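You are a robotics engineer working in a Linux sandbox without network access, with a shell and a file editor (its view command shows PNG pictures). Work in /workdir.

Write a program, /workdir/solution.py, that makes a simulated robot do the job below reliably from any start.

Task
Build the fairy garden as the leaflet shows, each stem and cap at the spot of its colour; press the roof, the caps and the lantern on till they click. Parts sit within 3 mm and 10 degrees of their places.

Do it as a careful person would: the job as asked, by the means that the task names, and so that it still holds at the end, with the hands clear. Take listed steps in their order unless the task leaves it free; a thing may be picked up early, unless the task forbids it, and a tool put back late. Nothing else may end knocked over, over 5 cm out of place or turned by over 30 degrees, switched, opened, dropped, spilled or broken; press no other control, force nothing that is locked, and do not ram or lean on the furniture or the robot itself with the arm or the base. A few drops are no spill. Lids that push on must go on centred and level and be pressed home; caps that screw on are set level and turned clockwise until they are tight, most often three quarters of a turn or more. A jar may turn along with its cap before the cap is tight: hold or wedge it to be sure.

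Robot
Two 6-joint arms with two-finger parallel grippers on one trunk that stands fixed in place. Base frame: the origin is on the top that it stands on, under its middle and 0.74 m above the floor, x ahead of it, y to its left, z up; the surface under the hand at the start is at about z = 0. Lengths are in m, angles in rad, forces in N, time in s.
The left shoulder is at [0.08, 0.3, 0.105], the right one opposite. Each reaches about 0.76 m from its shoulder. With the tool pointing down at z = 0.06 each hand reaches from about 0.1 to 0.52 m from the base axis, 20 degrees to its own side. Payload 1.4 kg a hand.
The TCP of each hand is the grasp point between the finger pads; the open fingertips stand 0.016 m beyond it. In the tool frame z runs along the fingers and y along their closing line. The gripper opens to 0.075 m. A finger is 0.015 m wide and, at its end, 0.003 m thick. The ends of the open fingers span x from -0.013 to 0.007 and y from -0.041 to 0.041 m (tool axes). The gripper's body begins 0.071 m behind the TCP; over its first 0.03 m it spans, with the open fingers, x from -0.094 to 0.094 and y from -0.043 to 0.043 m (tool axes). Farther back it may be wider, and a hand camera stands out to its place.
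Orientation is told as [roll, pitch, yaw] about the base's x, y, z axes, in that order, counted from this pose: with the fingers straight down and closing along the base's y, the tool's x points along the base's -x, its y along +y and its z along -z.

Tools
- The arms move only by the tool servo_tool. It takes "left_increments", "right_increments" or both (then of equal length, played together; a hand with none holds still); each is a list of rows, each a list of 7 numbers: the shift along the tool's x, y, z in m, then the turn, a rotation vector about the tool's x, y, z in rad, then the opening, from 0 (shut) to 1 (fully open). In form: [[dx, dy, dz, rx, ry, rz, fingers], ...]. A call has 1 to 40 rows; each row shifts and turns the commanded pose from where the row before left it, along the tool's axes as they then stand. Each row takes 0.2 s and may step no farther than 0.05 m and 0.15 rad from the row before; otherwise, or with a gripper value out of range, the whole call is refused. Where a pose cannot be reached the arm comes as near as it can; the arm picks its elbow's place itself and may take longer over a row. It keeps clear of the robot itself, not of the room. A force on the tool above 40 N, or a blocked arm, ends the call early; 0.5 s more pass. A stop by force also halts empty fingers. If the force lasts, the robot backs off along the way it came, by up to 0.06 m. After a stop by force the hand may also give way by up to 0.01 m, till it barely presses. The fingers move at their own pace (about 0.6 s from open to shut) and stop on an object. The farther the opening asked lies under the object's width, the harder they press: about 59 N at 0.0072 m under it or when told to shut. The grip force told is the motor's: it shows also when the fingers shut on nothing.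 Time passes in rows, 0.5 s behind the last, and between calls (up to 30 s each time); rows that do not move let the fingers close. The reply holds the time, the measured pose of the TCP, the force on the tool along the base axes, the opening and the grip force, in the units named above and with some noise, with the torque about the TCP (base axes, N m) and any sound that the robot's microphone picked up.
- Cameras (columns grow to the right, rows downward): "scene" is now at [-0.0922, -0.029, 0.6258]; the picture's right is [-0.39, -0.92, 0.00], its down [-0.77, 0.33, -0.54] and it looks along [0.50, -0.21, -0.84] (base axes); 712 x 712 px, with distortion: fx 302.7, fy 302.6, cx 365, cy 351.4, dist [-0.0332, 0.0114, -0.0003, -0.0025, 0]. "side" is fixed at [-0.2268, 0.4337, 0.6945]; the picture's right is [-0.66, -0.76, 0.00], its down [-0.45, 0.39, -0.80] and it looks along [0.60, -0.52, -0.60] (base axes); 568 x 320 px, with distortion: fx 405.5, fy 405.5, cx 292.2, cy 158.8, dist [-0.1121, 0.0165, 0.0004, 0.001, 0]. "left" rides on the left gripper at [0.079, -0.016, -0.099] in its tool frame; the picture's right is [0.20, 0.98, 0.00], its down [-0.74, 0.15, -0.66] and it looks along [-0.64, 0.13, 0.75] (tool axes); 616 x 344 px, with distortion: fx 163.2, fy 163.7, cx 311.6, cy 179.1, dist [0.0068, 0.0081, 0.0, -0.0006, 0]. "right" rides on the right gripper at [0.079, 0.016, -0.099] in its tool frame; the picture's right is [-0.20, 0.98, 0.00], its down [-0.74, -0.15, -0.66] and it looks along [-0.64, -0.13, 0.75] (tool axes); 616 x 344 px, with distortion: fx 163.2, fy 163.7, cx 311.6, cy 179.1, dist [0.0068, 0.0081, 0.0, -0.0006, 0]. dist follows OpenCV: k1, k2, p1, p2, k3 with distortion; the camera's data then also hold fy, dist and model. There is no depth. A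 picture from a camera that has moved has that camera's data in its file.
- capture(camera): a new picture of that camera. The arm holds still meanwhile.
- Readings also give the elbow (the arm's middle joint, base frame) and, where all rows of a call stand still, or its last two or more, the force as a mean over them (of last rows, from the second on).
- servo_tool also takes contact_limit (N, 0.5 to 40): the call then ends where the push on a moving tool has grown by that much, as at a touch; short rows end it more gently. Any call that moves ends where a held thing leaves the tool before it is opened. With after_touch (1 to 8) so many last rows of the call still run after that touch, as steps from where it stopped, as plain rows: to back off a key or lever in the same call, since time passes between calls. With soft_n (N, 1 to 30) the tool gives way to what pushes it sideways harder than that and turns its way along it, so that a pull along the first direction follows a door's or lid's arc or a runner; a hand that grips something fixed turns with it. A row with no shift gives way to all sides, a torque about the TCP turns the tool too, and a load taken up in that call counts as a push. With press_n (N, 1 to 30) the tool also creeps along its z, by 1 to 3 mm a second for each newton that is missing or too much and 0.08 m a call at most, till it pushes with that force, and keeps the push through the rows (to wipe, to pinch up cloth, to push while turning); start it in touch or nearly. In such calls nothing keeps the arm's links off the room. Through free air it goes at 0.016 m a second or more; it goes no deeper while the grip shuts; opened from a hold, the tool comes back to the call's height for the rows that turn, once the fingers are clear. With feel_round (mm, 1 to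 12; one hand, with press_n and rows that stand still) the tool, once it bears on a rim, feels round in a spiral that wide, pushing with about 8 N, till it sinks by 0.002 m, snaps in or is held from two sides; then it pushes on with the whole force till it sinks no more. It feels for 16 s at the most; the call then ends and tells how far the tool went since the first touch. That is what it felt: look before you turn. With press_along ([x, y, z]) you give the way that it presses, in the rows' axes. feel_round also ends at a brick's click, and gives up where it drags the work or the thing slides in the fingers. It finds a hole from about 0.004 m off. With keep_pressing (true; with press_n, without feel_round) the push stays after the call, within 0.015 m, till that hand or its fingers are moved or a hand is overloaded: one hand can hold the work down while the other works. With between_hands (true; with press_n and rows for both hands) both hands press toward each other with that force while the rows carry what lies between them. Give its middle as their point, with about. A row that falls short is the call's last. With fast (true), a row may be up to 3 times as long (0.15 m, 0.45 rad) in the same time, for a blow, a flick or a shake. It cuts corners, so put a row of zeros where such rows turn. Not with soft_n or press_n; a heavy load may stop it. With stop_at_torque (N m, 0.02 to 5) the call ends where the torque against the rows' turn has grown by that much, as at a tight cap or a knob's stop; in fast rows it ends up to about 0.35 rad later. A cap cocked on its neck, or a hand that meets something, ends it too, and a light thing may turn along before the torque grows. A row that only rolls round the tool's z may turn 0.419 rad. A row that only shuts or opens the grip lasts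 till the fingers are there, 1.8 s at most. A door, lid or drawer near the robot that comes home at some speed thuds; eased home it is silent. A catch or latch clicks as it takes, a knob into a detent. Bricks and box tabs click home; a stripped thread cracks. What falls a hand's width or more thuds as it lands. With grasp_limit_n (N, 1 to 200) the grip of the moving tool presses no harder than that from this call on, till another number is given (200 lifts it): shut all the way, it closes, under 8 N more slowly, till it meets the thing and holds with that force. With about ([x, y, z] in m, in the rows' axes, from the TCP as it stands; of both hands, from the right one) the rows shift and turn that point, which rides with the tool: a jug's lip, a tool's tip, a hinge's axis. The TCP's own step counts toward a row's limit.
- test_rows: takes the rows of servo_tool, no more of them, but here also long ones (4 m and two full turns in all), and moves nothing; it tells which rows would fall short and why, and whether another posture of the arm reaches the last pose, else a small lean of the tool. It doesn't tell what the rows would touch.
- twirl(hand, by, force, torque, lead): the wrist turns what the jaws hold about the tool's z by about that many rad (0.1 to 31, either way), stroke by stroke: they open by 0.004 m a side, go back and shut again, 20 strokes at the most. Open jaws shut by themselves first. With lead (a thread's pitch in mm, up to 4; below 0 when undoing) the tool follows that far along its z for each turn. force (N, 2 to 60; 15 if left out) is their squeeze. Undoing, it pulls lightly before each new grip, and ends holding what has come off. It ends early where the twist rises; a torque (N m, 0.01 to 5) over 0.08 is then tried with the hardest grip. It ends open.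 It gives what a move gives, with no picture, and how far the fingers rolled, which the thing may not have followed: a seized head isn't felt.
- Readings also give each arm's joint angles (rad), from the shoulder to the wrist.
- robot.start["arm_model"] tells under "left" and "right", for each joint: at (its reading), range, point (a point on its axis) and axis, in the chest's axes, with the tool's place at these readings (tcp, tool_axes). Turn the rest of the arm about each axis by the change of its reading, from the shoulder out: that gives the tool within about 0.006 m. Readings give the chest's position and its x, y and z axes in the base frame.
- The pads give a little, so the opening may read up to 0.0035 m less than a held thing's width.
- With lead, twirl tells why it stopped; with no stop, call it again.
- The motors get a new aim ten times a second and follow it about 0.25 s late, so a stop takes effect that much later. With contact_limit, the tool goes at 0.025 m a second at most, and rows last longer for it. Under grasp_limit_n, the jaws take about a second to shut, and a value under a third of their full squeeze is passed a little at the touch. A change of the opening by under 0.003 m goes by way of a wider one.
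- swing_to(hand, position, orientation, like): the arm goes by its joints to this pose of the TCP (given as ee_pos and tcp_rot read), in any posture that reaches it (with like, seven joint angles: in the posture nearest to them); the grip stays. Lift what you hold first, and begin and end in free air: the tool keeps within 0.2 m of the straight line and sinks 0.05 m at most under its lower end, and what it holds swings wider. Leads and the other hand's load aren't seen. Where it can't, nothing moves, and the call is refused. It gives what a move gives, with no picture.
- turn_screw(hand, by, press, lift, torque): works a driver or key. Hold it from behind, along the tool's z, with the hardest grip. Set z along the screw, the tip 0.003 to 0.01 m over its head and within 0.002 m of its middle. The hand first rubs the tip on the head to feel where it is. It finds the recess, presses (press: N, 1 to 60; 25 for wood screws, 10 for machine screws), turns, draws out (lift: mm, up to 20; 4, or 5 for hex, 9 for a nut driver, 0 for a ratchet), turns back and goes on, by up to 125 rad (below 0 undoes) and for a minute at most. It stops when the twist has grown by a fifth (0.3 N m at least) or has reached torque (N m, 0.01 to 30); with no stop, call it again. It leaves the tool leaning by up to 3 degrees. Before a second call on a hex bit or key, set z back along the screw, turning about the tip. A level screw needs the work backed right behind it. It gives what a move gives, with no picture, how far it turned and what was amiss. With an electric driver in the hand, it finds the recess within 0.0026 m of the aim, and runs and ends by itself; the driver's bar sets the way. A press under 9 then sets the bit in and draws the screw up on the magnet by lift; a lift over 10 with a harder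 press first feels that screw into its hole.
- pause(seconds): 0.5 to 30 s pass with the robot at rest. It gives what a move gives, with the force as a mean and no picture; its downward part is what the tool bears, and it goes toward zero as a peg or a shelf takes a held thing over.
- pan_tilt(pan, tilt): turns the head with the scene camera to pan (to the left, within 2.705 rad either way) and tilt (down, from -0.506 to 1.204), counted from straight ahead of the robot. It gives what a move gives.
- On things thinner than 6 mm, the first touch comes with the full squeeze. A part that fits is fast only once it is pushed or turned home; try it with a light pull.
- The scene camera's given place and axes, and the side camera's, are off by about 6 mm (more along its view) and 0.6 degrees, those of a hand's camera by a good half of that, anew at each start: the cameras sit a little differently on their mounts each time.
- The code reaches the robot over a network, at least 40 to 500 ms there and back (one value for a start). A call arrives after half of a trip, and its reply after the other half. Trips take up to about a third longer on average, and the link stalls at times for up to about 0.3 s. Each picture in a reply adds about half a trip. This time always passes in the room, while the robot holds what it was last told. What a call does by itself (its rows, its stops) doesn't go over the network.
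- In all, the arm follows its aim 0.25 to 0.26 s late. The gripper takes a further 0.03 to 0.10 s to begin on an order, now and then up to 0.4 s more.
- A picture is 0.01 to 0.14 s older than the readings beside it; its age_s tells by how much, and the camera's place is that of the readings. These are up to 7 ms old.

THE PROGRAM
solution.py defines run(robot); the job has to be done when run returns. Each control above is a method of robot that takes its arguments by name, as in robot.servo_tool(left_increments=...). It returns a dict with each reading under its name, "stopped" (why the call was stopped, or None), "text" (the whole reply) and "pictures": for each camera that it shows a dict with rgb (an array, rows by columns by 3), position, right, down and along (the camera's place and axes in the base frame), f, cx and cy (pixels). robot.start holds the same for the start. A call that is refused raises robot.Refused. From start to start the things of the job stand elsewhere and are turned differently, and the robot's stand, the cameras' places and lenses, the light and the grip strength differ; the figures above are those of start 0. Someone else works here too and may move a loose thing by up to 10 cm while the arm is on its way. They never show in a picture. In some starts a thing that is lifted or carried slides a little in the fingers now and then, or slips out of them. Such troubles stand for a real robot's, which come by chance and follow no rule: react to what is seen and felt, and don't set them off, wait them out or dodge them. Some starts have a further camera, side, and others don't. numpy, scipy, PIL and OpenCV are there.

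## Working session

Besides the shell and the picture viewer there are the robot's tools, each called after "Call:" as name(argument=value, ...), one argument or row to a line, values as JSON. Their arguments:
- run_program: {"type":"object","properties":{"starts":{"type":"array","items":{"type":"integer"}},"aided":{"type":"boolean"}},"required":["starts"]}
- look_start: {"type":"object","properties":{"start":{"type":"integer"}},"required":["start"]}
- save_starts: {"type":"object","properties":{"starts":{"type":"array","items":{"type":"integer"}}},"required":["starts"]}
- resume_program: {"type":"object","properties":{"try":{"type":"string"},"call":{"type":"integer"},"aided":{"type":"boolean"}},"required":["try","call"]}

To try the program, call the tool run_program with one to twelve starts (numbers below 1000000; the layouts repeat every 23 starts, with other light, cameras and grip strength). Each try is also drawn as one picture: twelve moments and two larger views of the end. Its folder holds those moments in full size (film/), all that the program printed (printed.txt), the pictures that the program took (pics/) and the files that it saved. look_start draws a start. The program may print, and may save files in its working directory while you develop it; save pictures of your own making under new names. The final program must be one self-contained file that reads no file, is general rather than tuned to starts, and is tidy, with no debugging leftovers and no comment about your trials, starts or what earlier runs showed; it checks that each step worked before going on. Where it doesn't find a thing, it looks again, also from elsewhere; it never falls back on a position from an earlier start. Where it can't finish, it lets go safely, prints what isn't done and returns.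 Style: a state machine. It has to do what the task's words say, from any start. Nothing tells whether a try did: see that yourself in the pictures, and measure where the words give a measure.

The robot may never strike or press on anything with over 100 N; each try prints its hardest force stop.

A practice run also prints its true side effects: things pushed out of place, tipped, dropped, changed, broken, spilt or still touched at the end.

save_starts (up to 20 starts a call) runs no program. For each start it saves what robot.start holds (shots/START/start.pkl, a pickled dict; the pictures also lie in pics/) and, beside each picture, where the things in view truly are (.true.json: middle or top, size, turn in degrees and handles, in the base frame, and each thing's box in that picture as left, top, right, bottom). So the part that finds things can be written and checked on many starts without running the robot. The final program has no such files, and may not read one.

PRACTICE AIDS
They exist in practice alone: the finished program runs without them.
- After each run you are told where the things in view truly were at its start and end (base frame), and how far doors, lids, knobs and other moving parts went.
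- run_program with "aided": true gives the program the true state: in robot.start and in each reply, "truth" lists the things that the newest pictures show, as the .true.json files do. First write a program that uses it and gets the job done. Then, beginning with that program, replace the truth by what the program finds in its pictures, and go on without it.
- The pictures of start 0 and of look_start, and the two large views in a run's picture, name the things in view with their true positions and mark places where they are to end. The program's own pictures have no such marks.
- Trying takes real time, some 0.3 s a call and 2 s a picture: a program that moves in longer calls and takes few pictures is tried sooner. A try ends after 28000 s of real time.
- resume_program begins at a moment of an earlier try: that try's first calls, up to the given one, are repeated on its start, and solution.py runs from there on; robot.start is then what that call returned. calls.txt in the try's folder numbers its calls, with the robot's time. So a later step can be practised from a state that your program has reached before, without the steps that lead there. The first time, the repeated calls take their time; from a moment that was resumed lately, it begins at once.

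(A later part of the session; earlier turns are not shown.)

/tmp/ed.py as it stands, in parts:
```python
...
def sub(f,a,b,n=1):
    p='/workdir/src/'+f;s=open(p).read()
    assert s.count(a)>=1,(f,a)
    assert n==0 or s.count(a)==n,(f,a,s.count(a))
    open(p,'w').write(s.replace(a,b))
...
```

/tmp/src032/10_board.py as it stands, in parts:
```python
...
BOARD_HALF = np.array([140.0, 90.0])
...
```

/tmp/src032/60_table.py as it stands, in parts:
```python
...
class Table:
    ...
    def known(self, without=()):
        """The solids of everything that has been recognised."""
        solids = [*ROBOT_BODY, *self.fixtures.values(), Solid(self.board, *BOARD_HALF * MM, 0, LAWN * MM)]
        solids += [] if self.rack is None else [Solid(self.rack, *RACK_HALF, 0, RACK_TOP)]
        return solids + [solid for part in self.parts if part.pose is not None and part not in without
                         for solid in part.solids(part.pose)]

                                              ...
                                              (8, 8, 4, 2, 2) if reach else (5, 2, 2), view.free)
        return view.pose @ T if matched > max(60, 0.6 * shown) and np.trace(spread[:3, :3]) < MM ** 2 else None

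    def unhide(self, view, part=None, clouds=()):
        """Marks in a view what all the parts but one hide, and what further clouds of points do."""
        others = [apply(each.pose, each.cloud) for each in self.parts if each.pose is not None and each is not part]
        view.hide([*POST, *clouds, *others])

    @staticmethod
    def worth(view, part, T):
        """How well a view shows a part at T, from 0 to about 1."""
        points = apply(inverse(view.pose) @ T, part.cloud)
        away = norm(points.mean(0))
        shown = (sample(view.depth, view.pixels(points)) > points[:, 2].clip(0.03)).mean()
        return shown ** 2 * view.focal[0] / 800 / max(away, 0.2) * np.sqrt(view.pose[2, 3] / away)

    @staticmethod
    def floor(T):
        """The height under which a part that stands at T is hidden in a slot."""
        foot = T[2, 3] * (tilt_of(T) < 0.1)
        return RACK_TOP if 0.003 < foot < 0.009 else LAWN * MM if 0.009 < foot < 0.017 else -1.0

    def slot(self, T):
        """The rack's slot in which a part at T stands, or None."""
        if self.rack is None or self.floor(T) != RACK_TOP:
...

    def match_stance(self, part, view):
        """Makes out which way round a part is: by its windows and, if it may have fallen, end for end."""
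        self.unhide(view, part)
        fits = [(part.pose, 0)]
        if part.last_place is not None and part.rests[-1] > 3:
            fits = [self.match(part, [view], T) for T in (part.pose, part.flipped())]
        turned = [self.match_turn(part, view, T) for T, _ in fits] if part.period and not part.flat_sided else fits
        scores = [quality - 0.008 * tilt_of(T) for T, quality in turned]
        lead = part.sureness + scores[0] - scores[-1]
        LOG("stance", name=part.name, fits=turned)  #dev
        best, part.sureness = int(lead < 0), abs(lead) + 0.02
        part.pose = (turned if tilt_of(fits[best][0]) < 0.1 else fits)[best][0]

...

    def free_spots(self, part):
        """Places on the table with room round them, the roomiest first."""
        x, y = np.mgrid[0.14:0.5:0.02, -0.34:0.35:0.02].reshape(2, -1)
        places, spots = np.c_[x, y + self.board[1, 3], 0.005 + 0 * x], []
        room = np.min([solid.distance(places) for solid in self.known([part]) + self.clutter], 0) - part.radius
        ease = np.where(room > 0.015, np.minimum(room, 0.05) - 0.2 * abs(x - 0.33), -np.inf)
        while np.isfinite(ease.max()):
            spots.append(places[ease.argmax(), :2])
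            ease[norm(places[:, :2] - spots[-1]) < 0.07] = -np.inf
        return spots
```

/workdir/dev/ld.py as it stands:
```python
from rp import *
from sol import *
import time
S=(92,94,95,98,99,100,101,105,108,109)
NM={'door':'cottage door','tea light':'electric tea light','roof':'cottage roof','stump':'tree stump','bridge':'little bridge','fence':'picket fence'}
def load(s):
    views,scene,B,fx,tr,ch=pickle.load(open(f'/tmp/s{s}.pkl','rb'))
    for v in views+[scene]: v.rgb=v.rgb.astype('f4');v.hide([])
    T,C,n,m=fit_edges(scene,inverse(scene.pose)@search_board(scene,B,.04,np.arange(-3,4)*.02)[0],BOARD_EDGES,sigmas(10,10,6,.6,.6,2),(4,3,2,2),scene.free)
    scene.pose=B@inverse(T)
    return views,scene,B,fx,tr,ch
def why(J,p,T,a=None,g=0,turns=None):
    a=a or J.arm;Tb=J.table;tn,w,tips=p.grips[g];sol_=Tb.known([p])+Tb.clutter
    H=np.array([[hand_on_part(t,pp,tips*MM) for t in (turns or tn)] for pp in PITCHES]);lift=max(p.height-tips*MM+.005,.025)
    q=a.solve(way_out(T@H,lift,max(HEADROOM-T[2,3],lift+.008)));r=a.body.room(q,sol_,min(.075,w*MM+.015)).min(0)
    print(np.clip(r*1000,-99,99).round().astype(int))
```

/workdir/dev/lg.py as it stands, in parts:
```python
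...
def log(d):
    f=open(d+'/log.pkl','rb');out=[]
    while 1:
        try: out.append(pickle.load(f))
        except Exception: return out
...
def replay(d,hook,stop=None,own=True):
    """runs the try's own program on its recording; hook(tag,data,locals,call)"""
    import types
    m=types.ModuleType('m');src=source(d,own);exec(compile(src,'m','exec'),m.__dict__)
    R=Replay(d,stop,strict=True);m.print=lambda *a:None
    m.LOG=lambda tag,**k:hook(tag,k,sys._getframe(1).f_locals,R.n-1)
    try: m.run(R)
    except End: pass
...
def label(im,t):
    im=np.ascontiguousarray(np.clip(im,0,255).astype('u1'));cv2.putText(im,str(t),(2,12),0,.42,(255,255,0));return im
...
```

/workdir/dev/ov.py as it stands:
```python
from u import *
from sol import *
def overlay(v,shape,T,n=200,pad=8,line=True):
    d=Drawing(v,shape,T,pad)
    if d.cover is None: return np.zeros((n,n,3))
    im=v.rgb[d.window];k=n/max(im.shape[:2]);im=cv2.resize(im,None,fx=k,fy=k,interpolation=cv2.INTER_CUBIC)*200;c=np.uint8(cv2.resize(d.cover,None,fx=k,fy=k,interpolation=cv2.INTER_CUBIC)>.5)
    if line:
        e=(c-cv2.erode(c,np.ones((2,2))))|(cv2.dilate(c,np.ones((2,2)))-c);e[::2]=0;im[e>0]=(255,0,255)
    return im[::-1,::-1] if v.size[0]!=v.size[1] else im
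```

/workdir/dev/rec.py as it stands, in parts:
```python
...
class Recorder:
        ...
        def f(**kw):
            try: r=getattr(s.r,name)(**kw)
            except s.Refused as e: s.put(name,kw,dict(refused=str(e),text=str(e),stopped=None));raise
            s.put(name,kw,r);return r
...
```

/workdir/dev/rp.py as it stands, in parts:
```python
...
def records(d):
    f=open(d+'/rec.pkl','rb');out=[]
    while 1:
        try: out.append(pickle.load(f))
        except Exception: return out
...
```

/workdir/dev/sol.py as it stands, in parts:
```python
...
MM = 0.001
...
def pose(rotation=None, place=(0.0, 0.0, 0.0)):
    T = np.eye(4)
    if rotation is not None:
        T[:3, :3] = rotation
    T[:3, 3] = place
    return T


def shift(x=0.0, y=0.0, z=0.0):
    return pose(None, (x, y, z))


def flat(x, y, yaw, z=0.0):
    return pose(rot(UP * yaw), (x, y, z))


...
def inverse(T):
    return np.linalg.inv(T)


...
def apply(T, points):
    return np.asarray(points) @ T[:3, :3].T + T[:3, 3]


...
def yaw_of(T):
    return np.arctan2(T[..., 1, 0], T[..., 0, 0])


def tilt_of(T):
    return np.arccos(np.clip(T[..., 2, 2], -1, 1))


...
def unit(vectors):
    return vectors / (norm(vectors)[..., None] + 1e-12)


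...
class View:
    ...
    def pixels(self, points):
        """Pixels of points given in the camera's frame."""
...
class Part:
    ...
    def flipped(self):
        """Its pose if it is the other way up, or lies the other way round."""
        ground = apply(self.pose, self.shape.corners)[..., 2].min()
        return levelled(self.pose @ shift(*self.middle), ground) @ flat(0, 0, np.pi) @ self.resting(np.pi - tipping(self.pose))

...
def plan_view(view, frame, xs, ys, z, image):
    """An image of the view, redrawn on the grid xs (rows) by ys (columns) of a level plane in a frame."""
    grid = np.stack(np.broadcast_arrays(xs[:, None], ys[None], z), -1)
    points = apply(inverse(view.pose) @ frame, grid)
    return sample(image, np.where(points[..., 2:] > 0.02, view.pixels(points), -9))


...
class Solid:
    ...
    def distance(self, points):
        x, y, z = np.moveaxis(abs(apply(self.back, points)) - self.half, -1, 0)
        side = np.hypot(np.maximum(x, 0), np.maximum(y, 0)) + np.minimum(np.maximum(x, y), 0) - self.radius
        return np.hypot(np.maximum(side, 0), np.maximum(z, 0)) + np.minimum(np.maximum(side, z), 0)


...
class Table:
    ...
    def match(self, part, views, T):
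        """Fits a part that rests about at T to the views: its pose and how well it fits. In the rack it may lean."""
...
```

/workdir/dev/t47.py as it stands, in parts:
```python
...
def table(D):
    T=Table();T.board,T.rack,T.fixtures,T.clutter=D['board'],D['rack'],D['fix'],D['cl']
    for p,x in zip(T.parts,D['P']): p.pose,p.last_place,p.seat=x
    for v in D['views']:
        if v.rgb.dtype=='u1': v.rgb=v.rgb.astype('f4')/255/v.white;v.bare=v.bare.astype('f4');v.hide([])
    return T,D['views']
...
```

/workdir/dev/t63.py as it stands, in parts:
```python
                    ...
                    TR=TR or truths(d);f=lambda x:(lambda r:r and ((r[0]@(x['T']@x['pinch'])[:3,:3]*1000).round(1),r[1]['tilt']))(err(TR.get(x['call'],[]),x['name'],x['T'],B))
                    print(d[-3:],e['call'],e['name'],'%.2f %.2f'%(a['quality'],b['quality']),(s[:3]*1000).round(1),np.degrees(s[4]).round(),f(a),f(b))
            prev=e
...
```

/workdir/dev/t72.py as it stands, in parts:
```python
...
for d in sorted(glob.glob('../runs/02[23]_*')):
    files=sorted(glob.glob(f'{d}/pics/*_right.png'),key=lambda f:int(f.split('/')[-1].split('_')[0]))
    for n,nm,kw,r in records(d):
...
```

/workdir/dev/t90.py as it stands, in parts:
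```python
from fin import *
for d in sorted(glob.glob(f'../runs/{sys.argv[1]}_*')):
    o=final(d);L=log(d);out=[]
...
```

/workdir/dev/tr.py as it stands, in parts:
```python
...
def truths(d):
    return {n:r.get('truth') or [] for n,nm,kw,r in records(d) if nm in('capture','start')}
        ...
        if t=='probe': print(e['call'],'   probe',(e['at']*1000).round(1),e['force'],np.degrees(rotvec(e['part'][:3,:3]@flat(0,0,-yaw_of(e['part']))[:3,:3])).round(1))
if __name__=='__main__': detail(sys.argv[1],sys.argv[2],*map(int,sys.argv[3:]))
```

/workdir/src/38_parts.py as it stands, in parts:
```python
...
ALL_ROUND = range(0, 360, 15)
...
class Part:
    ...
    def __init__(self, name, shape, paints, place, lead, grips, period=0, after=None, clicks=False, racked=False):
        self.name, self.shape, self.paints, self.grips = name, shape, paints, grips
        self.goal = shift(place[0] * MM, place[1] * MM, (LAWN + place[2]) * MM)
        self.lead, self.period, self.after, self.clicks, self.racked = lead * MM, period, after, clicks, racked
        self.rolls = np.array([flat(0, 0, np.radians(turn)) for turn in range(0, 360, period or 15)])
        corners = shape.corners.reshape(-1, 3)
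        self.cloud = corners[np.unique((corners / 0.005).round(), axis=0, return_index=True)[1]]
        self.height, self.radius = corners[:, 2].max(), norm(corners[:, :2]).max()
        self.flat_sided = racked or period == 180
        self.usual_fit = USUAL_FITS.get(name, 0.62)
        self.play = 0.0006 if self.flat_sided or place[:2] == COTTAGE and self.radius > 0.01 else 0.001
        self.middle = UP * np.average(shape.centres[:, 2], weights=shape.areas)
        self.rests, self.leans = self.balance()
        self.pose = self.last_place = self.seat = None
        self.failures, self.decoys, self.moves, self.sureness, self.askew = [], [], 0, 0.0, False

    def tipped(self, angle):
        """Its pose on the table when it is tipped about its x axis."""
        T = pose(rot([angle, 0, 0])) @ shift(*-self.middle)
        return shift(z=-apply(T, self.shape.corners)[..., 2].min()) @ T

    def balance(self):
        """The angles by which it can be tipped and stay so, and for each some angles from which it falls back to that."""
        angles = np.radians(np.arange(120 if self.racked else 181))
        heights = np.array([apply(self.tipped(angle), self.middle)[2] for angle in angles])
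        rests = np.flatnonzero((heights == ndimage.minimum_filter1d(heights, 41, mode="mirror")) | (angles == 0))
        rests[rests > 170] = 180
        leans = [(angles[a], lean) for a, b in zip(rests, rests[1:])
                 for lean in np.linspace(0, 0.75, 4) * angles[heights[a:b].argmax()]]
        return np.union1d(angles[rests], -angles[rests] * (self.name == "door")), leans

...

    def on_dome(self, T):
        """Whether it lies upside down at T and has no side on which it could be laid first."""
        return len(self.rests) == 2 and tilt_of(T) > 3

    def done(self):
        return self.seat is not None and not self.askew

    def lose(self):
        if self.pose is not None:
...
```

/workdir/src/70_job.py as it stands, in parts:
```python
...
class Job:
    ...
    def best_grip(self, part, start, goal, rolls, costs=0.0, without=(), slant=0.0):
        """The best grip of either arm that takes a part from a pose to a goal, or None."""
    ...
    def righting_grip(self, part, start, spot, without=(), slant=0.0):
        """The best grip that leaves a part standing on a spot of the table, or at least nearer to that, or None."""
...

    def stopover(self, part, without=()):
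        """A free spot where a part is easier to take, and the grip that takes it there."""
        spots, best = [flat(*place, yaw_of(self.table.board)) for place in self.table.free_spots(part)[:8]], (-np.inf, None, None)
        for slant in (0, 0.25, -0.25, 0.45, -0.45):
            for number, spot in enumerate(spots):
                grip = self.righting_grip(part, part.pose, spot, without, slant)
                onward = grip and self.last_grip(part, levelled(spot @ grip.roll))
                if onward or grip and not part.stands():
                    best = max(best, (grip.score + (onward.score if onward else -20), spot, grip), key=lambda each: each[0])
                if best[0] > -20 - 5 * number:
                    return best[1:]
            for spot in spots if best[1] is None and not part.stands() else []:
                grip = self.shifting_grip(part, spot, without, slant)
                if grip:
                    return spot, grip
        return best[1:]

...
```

```bash
cd /workdir/dev; export OMP_NUM_THREADS=1; cat > t94.py <<'EOF'
from tr import *
ims=[]
for d in sorted(glob.glob(f'../runs/{sys.argv[1]}_*')):
    L=log(d);out=[];rec=records(d);caps=[n for n,nm,kw,r in rec if nm=='capture' and kw['camera']=='right']
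    fs=sorted(glob.glob(d+'/pics/*_right.png'),key=lambda f:int(f.split('/')[-1].split('_')[0]))[1:]
    for e in L:
        if e['tag']=='found' and 'cap' in e['name'] and e['call']>60: out.append(f"F{e['name'][0]}{np.degrees(tilt_of(e['T'])):.0f}")
        if e['tag']=='stance' and len(e['fits'])>1: out.append('S('+','.join(f"{np.degrees(tilt_of(T)):.0f}:{q:.2f}" for T,q in e['fits'])+')')
        if e['tag']=='grip': out.append(f"\n  {e['call']} {e['name'][0]} {np.degrees(tilt_of(e['start'])):.0f}>{np.degrees(tilt_of(e['roll'])):.0f}")
        if e['tag']=='trouble': out.append('!'+e['text'])
        if e['tag']=='state' and e['state']=='release': out.append('rel')
        if e['tag']=='rolled':
            out.append(f"ROLL{e['call']} o{e['opening']}");ims.append(label(cv2.imread(fs[caps.index(e['call'])])[60:260,210:410],f"{d[-3:]} {e['call']}"))
    print(d,' '.join(out))
while len(ims)%6: ims.append(ims[0]*0)
cv2.imwrite('a.png',np.vstack([np.hstack(ims[i:i+6]) for i in range(0,len(ims),6)]))
EOF
python3 t94.py 033
```

```text
../runs/033_start231 
  42 p 0>81 rel Fp0 
  70 p 0>81 S(0:1.18,180:1.13) rel Fp0 
  99 p 0>81 S(0:1.26,180:1.41) 
  102 p 180>180 S(180:1.31,0:1.14) rel Fp0 
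  128 p 0>81 S(0:1.25,180:1.41) 
  131 p 180>160 S(180:1.26,0:1.11) ROLL142 o0.0399 Fp0 
  152 p 0>81 S(0:1.13,180:1.18) 
  155 p 180>160 S(180:1.18,0:1.02) ROLL163 o0.0388 Fp0 
  174 y 0>81 rel Fy0 
  202 y 0>81 S(0:1.10,180:1.05) 
  204 y 0>81 S(0:1.25,180:1.19) 
  207 y 0>81 S(0:1.11,180:1.04) 
  209 y 0>81 S(0:1.27,180:1.19) 
  212 y 0>81 S(0:1.10,180:1.03) 
  214 y 0>81 S(0:1.26,180:1.21) 
  217 y 0>81 S(0:1.11,180:1.05) 
  219 y 0>81 S(0:1.26,180:1.19) 
  222 y 0>81 S(0:1.10,180:1.04) 
  224 y 0>81 S(0:1.26,180:1.20) 
  227 y 0>81 S(0:1.10,180:1.04) 
  229 y 0>81 S(0:1.27,180:1.20) 
  232 y 0>81 S(0:1.11,180:1.04) 
  234 y 0>81 S(0:1.26,180:1.19) 
  237 y 0>81 S(0:1.10,180:1.05) 
  239 y 0>81 S(0:1.26,180:1.20) 
  242 y 0>81 S(0:1.10,180:1.05) 
  244 y 0>81 S(0:1.26,180:1.20) 
  247 y 0>81 S(0:1.11,180:1.05) 
  249 y 0>81 S(0:1.26,180:1.20) 
  252 y 0>81 S(0:1.12,180:1.05) 
  254 y 0>81 S(0:1.26,180:1.20) 
  257 y 0>81 S(0:1.11,180:1.05) 
  259 y 0>81 S(0:1.26,180:1.20) 
  262 y 0>81 S(0:1.11,180:1.05) 
  264 y 0>81 S(0:1.27,180:1.20) 
  267 y 0>81 S(0:1.12,180:1.06) 
  269 y 0>81 S(0:1.26,180:1.20) 
  272 y 0>81 S(0:1.11,180:1.05) 
  274 y 0>81 S(0:1.26,180:1.21) 
  277 y 0>81 S(0:1.11,180:1.04) 
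  279 y 0>81 S(0:1.27,180:1.21) 
  282 y 0>81 S(0:1.09,180:1.04) 
  284 y 0>81 S(0:1.25,180:1.19) 
  287 y 0>81 S(0:1.11,180:1.04) 
  289 y 0>81 S(0:1.26,180:1.20) 
  292 y 0>81 S(0:1.08,180:1.03) 
  294 y 0>81 S(0:1.26,180:1.19) 
  297 y 0>81 S(0:1.11,180:1.04) 
  299 y 0>81 S(0:1.27,180:1.20) 
  302 y 0>81 S(0:1.11,180:1.05) 
  304 y 0>81 S(0:1.26,180:1.19) 
  307 y 0>81 S(0:1.11,180:1.05) 
  309 y 0>81 S(0:1.25,180:1.20) 
  312 y 0>81 S(0:1.11,180:1.05) 
  314 y 0>81 S(0:1.25,180:1.19) 
  317 y 0>81 S(0:1.11,180:1.05) 
  319 y 0>81 S(0:1.27,180:1.21) 
  322 y 0>81 S(0:1.11,180:1.05) 
  324 y 0>81 S(0:1.25,180:1.20) 
  327 y 0>81 S(0:1.10,180:1.05) 
  329 y 0>81 S(0:1.25,180:1.20) 
  332 y 0>81 S(0:1.10,180:1.04) 
  334 y 0>81 S(0:1.26,180:1.21) 
  337 y 0>81 S(0:1.12,180:1.06) 
  339 y 0>81 S(0:1.26,180:1.21) 
  342 y 0>81 S(0:1.12,180:1.05) 
  344 y 0>81 S(0:1.26,180:1.20) 
  347 y 0>81 S(0:1.10,180:1.04) 
  349 y 0>81 S(0:1.26,180:1.20) 
  352 y 0>81 S(0:1.12,180:1.05) 
  354 y 0>81 S(0:1.26,180:1.20) 
  357 y 0>81 S(0:1.10,180:1.04) 
  359 y 0>81 S(0:1.26,180:1.19) 
  362 y 0>81 S(0:1.10,180:1.04) 
  364 y 0>81 S(0:1.26,180:1.21) 
  367 y 0>81 S(0:1.10,180:1.05) 
  369 y 0>81 S(0:1.25,180:1.18) 
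  372 y 0>81 S(0:1.11,180:1.05) 
  374 y 0>81 S(0:1.25,180:1.20) 
  377 y 0>81 S(0:1.10,180:1.05) 
  379 y 0>81 S(0:1.25,180:1.20) 
  382 y 0>81 S(0:1.09,180:1.04) 
  384 y 0>81 S(0:1.27,180:1.19) 
  387 y 0>81 S(0:1.11,180:1.06) 
  389 y 0>81 S(0:1.27,180:1.21) 
  392 y 0>81 S(0:1.11,180:1.05) 
  394 y 0>81 S(0:1.26,180:1.21) 
  397 y 0>81 S(0:1.11,180:1.05) 
  399 y 0>81 S(0:1.27,180:1.20) 
  402 y 0>81 S(0:1.11,180:1.04) 
  404 y 0>81 S(0:1.27,180:1.21) 
  407 y 0>81 S(0:1.11,180:1.05) 
  409 y 0>81 S(0:1.26,180:1.20) 
  412 y 0>81 S(0:1.10,180:1.05) 
  414 y 0>81 S(0:1.26,180:1.20) 
  417 y 0>81 S(0:1.11,180:1.05) 
  419 y 0>81 S(0:1.27,180:1.20) 
  422 y 0>81 S(0:1.11,180:1.04) 
  424 y 0>81 S(0:1.26,180:1.19) 
  427 y 0>81 S(0:1.11,180:1.04) 
  429 y 0>81 S(0:1.27,180:1.21) 
  432 y 0>81 S(0:1.11,180:1.05) 
  434 y 0>81 S(0:1.27,180:1.19) 
  437 y 0>81
../runs/033_start232 
  42 p 0>81 rel Fp0 
  73 p 0>81 S(0:0.66,180:1.05) 
  75 p 180>160 S(180:1.03,0:0.65) ROLL85 o0.0415 Fp0 
  95 p 0>81 S(0:0.67,180:0.65) rel Fp0 
  121 p 0>81 S(0:1.11,180:1.22) 
  123 p 180>180 S(180:1.25,0:0.88) rel Fp0 
  147 p 0>81 S(0:1.11,180:1.21) 
  149 p 180>160 S(180:1.17,0:1.05) ROLL159 o0.0397 Fp0 
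  170 y 0>81 rel Fy0 
  198 y 0>81 S(0:0.57,180:0.54) 
  200 y 0>81 S(0:0.60,180:0.51) rel Fy0 
  225 y 0>81 S(0:0.64,180:0.52) 
  228 y 0>81 S(0:0.60,180:0.50) rel Fy0 
  251 y 0>81 S(0:1.12,180:1.08) 
  253 y 0>81 S(0:1.10,180:1.11) rel Fy0 
  278 y 0>81 S(0:0.65,180:0.63) 
  280 y 0>81 S(0:0.68,180:0.63) rel Fy0 
  306 y 0>81 S(0:1.10,180:1.14) 
  308 y 180>180 S(180:1.18,0:1.13) rel Fy0 
  334 y 0>81 S(0:1.04,180:1.07) 
  337 y 180>160 S(180:1.23,0:1.12) ROLL347 o0.0344 Fy0 
  357 y 0>81 S(0:0.71,180:0.63) rel Fy0 
  383 y 0>81 S(0:1.07,180:0.86) rel Fy0 
  410 y 0>81 S(0:0.95,180:0.86) 
  412 y 0>81 S(0:0.94,180:0.86) rel Fy0 
  436 y 0>81 S(0:1.10,180:1.15) 
  439 y 180>180 S(180:1.26,0:1.17) rel Fy0 
  462 b 0>81 rel Fb0 
  486 b 0>81 S(0:0.71,180:0.61) rel Fb0 
  511 b 0>81 S(0:0.93,180:0.77) 
  513 b 0>81 S(0:0.91,180:0.73) !not gripped 
  526 b 0>81 S(0:0.85,180:0.66) !not gripped
../runs/033_start234 
  43 p 0>81 rel Fp0 
  69 p 0>81 S(0:1.29,180:1.30) rel Fp0 
  93 p 0>81 S(0:1.10,180:1.17) 
  96 p 180>160 S(180:1.35,0:1.23) ROLL106 o0.0401 Fp0 
  116 p 0>81 S(0:1.28,180:1.36) 
  118 p 180>160 S(180:1.20,0:1.25) 
  121 p 0>81 S(0:1.28,180:1.36) 
  123 p 180>160 S(180:1.19,0:1.26) 
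  125 y 0>81 rel Fy0 
  153 y 0>81 S(0:0.60,180:0.47) 
  155 y 0>81 S(0:0.53,180:0.42) rel Fy0 
  179 y 0>81 S(0:1.06,180:1.03) 
  181 y 0>81 S(0:1.09,180:1.11) rel Fy0 
  207 y 0>81 S(0:0.27,180:0.25) rel Fy0 
  232 y 0>81 S(0:0.84,180:0.77) 
  235 y 0>81 S(0:0.81,180:0.80) rel Fy0 
  263 y 0>81 S(0:0.36,180:-0.06) !not gripped 
  272 b 0>81 rel Fb0 
  297 b 0>81 S(0:1.30,180:1.29) rel Fb0 
  321 b 0>81 S(0:1.05,180:0.95) !something is in the fingers' way 
  329 y 0>81 S(0:0.31,180:-0.13) !not gripped 
  338 b 0>81 S(0:1.29,180:1.26) 
  341 b 0>81 Fy0 
  351 y 0>81 S(0:1.01,180:1.08) 
  354 y 180>180 S(180:1.04,0:1.14) 
  356 y 0>81 S(0:0.99,180:1.05) 
  359 y 0>81 S(0:0.57,180:0.73) 
  361 y 180>180 S(180:1.00,0:1.11) 
  364 y 0>81 S(0:0.99,180:1.07) 
  366 y 0>81 S(0:0.47,180:0.75) 
  368 y 180>180 S(180:0.99,0:1.11) rel Fy0
../runs/033_start245 
  43 p 0>81 rel Fp0 
  72 p 0>81 S(0:1.11,180:1.17) 
  74 p 180>160 S(180:1.31,0:1.21) ROLL84 o0.0398 Fp0 
  95 p 0>81 Fy0 
  105 p 0>81 S(0:1.12,180:1.21) 
  107 p 180>160 S(180:1.29,0:1.19) ROLL119 o0.041 Fp0 
  129 p 0>81 S(0:1.28,180:1.37) 
  131 p 180>160 S(180:1.17,0:1.04) ROLL144 o0.0416 Fp0 
  154 y 0>81 S(0:0.69,180:0.32) rel Fy0 
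  181 y 0>81 S(0:1.12,180:0.88) rel Fy0 
  205 y 0>81 S(0:1.11,180:1.24) 
  207 y 180>160 S(180:1.17,0:1.22) !the arm was held up 
  222 b 0>81 rel Fb0 
  247 b 0>81 S(0:1.08,180:1.10) 
  249 b 0>81 S(0:1.08,180:1.09) rel Fb0 
  273 b 0>81 S(0:1.31,180:1.30) rel Fb0 Fy0 
  299 b 0>81 S(0:1.14,180:1.07) 
  301 b 0>81 S(0:1.16,180:1.09) rel Fb0 
  328 b 0>81 S(0:1.18,180:1.04) 
  330 b 0>81 S(0:1.17,180:1.06) rel Fb0 
  355 y 0>81 S(0:0.76,180:0.43) 
  357 y 0>81 Fy0 
  368 y 0>81 Fy0 
  378 y 0>81 S(0:0.13,180:0.16) 
  380 y 180>140 S(180:0.29,0:0.46) 
  383 y 0>81 S(0:1.06,180:0.96) 
  385 y 0>81 Fy0 
  395 y 0>81 S(0:1.05,180:0.93) 
  398 y 0>81 Fy0 
  408 y 0>81 S(0:1.07,180:0.96) 
  410 y 0>81 S(0:0.88,180:0.71) 
  413 y 0>81 S(0:0.92,180:0.74) !not gripped Fy0 
  430 y 0>81 S(0:1.07,180:0.92) 
  432 y 0>81 S(0:1.11,180:0.99) !not gripped Fy0 
  448 y 0>81 S(0:0.98,180:1.09) 
  450 y 180>180 S(180:1.21,0:1.10) rel Fy0
```

View /workdir/dev/a.png

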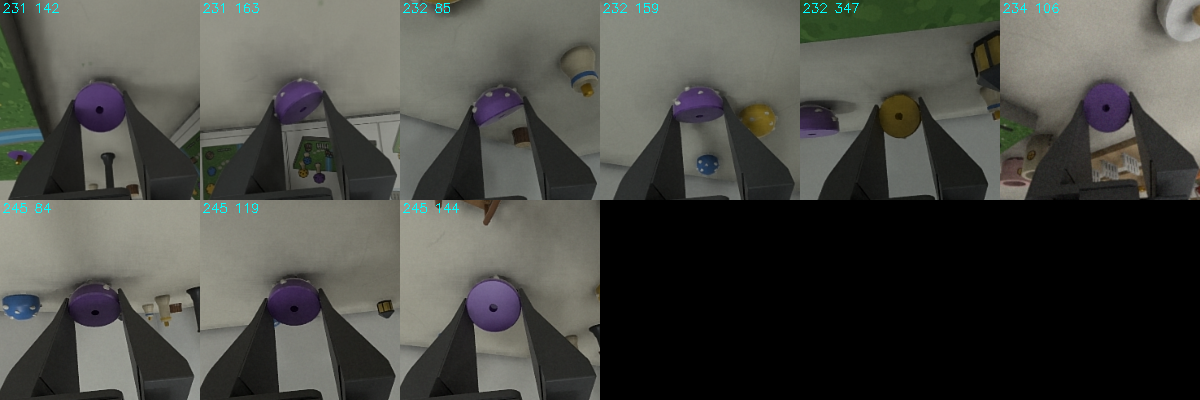

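```bash
cd /workdir/dev; export OMP_NUM_THREADS=1 OPENBLAS_NUM_THREADS=1; grep -n "def plan_view" -A10 ../src/*.py | cut -d- -f3-; grep -n "^def sample" -A6 ../src/*.py | cut -d- -f3-; cat > t95.py <<'EOF'
from tr import *
def work(d):
    out=[]
    def hook(tag,k,loc,call):
        if tag!='stance' or 'cap' not in k['name']: return
        part,view=loc['part'],loc['view'];fits=k['fits']
        if len(fits)==1: fits=[loc['self'].match(part,[view],T) for T in(part.pose,part.flipped())]
        T,q=max(fits,key=lambda f:tilt_of(f[0]));q0=min(fits,key=lambda f:tilt_of(f[0]))[1]
        sp=np.linspace(-.4,.4,11)*part.radius
        g=plan_view(view,T,sp,sp,0,view.rgb).max(-1)
        u,v=view.pixels(apply(inverse(view.pose)@T,part.middle)).astype(int)
        im=np.pad(view.rgb,((30,30),(30,30),(0,0)))[v:v+60,u:u+60,::-1]*170
        out.append((g.min()/np.median(g),q-q0,cv2.resize(im,(100,100)),d[-3:],call))
    replay(d,hook,stop=215 if d.endswith('231') else None);return out
if __name__=='__main__':
    from multiprocessing import Pool
    with Pool(2) as p: R=sum(p.map(work,sorted(glob.glob(f'../runs/{sys.argv[1]}_*')),1),[])
    R.sort(key=lambda r:r[0]);ims=[label(r[2],'%.2f %.2f'%r[:2]) for r in R]
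    while len(ims)%13: ims.append(ims[0]*0)
    cv2.imwrite('a.png',np.vstack([np.hstack(ims[i:i+13]) for i in range(0,len(ims),13)]))
EOF
python3 t95.py 033
```

```text
../src/40_findboard.py:3:def plan_view(view, frame, xs, ys, z, image):
    """An image of the view, redrawn on the grid xs (rows) by ys (columns) of a level plane in a frame."""
    grid = np.stack(np.broadcast_arrays(xs[:, None], ys[None], z), -1)
    points = apply(inverse(view.pose) @ frame, grid)
    return sample(image, np.where(points[..., 2:] > 0.02, view.pixels(points), -9))


def lawn_share(rgb):
    red, green, blue = cv2.split(rgb)
    return np.clip((green - np.maximum(red, blue)) / (green + 0.05) * 8 - 0.5, 0, 1)

../src/30_view.py:85:def sample(image, pixels, border=cv2.BORDER_CONSTANT):
    pixels = np.asarray(pixels, np.float32)
    values = cv2.remap(image, pixels.reshape(len(pixels), -1, 2), None, cv2.INTER_LINEAR, borderMode=border)
    return values.reshape(pixels.shape[:-1] + image.shape[2:])


def blur(image, sigma):multiprocessing.pool.RemoteTraceback: 
"""
Traceback (most recent call last):
  File "/workdir/dev/t95.py", line 14, in work
    replay(d,hook,stop=215 if d.endswith('231') else None);return out
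    ~~~~~~^^^^^^^^^^^^^^^^^^^^^^^^^^^^^^^^^^^^^^^^^^^^^^^^
  File "/workdir/dev/lg.py", line 38, in replay
    try: m.run(R)
         ~~~~~^^^
  File "m", line 2524, in run
  File "m", line 2546, in _p
NameError: name '_R' is not defined. Did you mean: '_i'?
"""

The above exception was the direct cause of the following exception:

Traceback (most recent call last):
  File "/workdir/dev/t95.py", line 17, in <module>
    with Pool(2) as p: R=sum(p.map(work,sorted(glob.glob(f'../runs/{sys.argv[1]}_*')),1),[])
                             ~~~~~^^^^^^^^^^^^^^^^^^^^^^^^^^^^^^^^^^^^^^^^^^^^^^^^^^^^^^
NameError: name '_R' is not defined
```

View /workdir/dev/a.png

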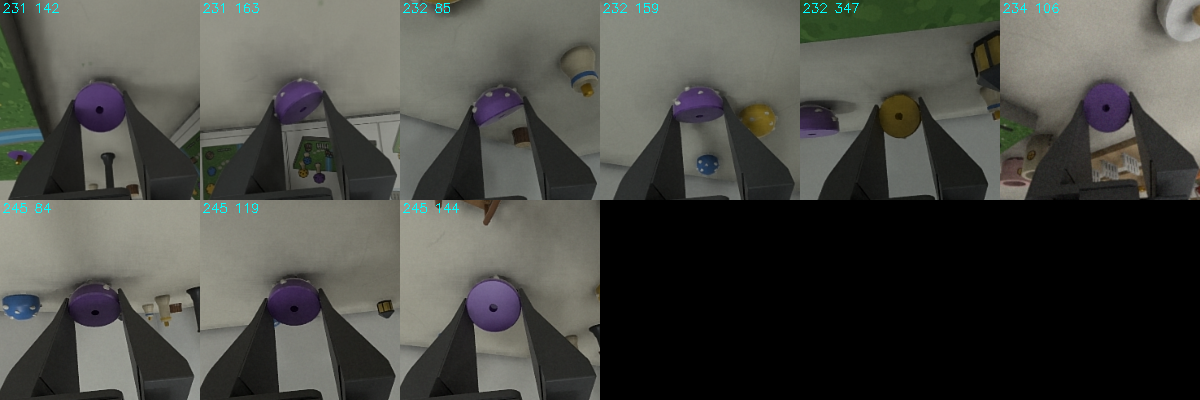

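```bash
cd /workdir/dev; export OMP_NUM_THREADS=1 OPENBLAS_NUM_THREADS=1; sed -i 's/    R=Replay(d,stop,strict=True);m.print/    R=m._R=Replay(d,stop,strict=True);m.print/' lg.py; python3 t95.py 033
```

```text
(no output)
```

View /workdir/dev/a.png

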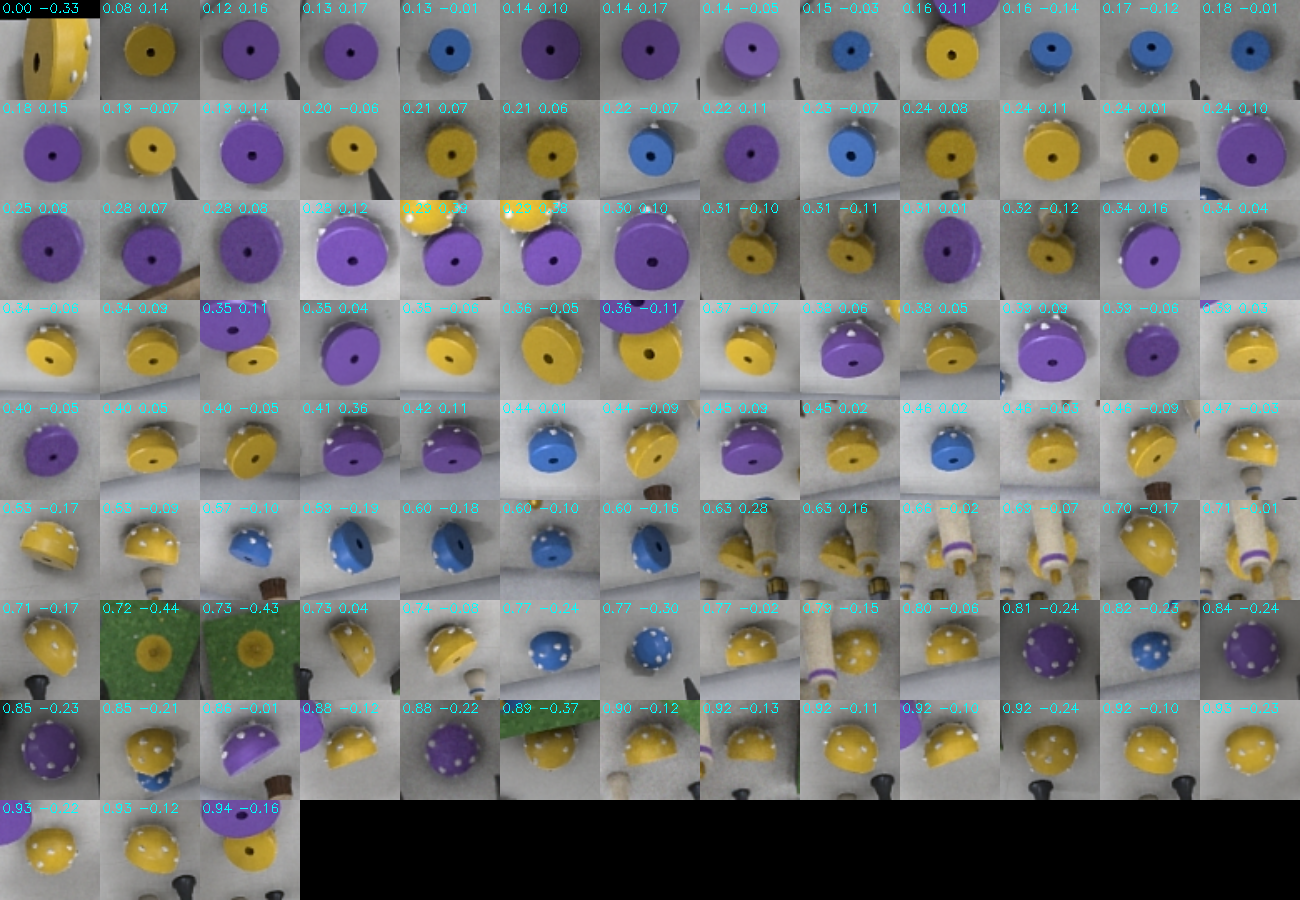

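```bash
cd /workdir/dev; export OMP_NUM_THREADS=1; cat > t96.py <<'EOF'
from tr import *
for d in sorted(glob.glob(f'../runs/{sys.argv[1]}_*')):
    last={};out=[]
    for n,T in truths(d).items():
        for x in T:
            if 'cap' in x['name']:
                key=round(max(x['size']),3) if 0 else tuple(np.round(x['centre'][:2],1));v=(x['tilt'],)
                if last.get(key)!=v: out.append(f"{n}:{x['centre']} t{x['tilt']}")
                last[key]=v
    print(d,'; '.join(out[:60]))
EOF
python3 t96.py 033
```

```text
../runs/033_start231 40:[0.309, -0.482, 0.012] t0; 152:[0.403, -0.256, 0.013] t150; 163:[0.455, -0.253, 0.014] t147; 170:[0.452, -0.258, 0.012] t180
../runs/033_start232 7:[0.29, -0.54, 0.012] t0; 67:[0.338, -0.623, 0.013] t150; 357:[0.23, -0.589, 0.012] t180
../runs/033_start234 
../runs/033_start245 7:[0.272, -0.469, 0.012] t0; 66:[0.277, -0.595, 0.012] t180; 84:[0.238, -0.574, 0.014] t147; 91:[0.244, -0.577, 0.012] t180; 134:[0.234, -0.543, 0.012] t180; 177:[0.217, -0.526, 0.013] t150; 270:[0.21, -0.523, 0.012] t180
```

```bash
cd /workdir; cp /tmp/src032/*.py src/; grep -n "BOARD_HALF" src/10_board.py; grep -n "free" src/30_view.py; cd /tmp; cat > e5.py <<'EOF'
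from ed import *
sub('38_parts.py','''        leans = [(angles[a], lean) for a, b''','''        rests[rests > 170] = 180
        leans = [(angles[a], lean) for a, b''')
sub('38_parts.py','''        self.pose = self.last_place = self.seat = None
''','''        self.domed = name.endswith("cap")
        self.pose = self.last_place = self.seat = None
''')
sub('38_parts.py','''    def done(self):
''','''    def on_dome(self, T):
        return self.domed and tilt_of(T) > 3

    def on_rim(self, T):
        return self.domed and 1.5 < tilt_of(T) < 3

    def done(self):
''')
sub('60_table.py','''    def match_stance(self, part, view):
''','''    @staticmethod
    def bore_shows(part, view, T):
        """Above 0 where a view shows the dark bore of a part that lies upside down at T, below 0 where it ought to but doesn't."""
        span = np.linspace(-0.45, 0.45, 13) * part.radius
        bright = plan_view(view, T, span, span, 0, np.where(view.free > 0.5, view.rgb.max(-1), 1))
        return (0.65 - bright.min() / (np.median(bright) + 0.001)) * 2 * unit(view.pose[:3, 3] - T[:3, 3])[2] ** 2

    def match_stance(self, part, view):
''')
sub('60_table.py','''and part.rests[-1] > 3:''','''and part.rests[-1] > 3 and not part.on_rim(part.pose):''')
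sub('60_table.py','''        scores = [quality - 0.008 * tilt_of(T) for T, quality in turned]''','''        scores = [quality - 0.008 * tilt_of(T) + (part.on_dome(T) and self.bore_shows(part, view, T)) for T, quality in turned]''')
sub('60_table.py','''fits=turned)''','''fits=[(T, s) for (T, _), s in zip(turned, scores)])''')
sub('60_table.py','''    def free_spots(self, part):
''','''    def side_spots(self, part):
        """Free poses on the table along the garden base's sides, with y pointing away from it."""
        spots = [self.board @ flat(0, 0, side * np.pi / 2) @ shift(*np.roll(BOARD_HALF, side) * MM * [along, 1])
                 for side in range(4) for along in (-0.7, 0, 0.7)]
        solids = self.known([part]) + self.clutter
        return [spot for spot in spots if min(solid.distance(apply(spot, (0, 0.03, 0.01))) for solid in solids) > 0.025]

    def free_spots(self, part):
''')
sub('70_job.py','''    def stopover(self, part, without=()):
        """A free spot where a part is easier to take, and the grip that takes it there."""
        spots, best = [flat(*place, yaw_of(self.table.board)) for place in self.table.free_spots(part)[:8]], (-np.inf, None, None)
''','''    def propping(self, part, spots, without):
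        """No grip turns a cap all the way over: the spot and grip that first stand it on its rim, against the garden base."""
        tips = [part.tipped(angle) for angle in np.radians([100, 110, 120])]
        rolls = np.array([shift(y=0.002 - apply(T, part.cloud)[:, 1].min()) @ T @ flat(0, 0, spin)
                          for T in tips for spin in np.radians(ALL_ROUND)])
        ways = [(side, self.best_grip(part, part.pose, side, rolls, 20 * tilt_of(rolls), without))
                for side in self.table.side_spots(part)]
        for side, grip in sorted((way for way in ways if way[1]), key=lambda way: -way[1].score):
            if any(self.righting_grip(part, side @ grip.roll, spot) for spot in spots[:3]):
                return side, grip
        return None, None

    def stopover(self, part, without=()):
        """A free spot where a part is easier to take, and the grip that takes it there."""
        spots, best = [flat(*place, yaw_of(self.table.board)) for place in self.table.free_spots(part)[:8]], (-np.inf, None, None)
        if part.on_dome(part.pose):
            return self.propping(part, spots, without)
''')
EOF
python3 e5.py
```

```text
6:BOARD_HALF = np.array([140.0, 90.0])
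21:    y = np.linspace(-BOARD_HALF[1], BOARD_HALF[1], 40)
23:    outlines = [(box(0, BOARD_HALF - 0.4), -GREEN), (np.r_[np.c_[x + 13.6, y], np.c_[x - 13.6, y][::-1]], GREEN)]
57:        self.free = np.float32(self.depth == FAR)
103:def fit_edges(view, T, edges, spread, reaches, free):
122:        shown = (points[:, 2] > 0.02) & (sample(free, lines).min(1) > 0.99)
```

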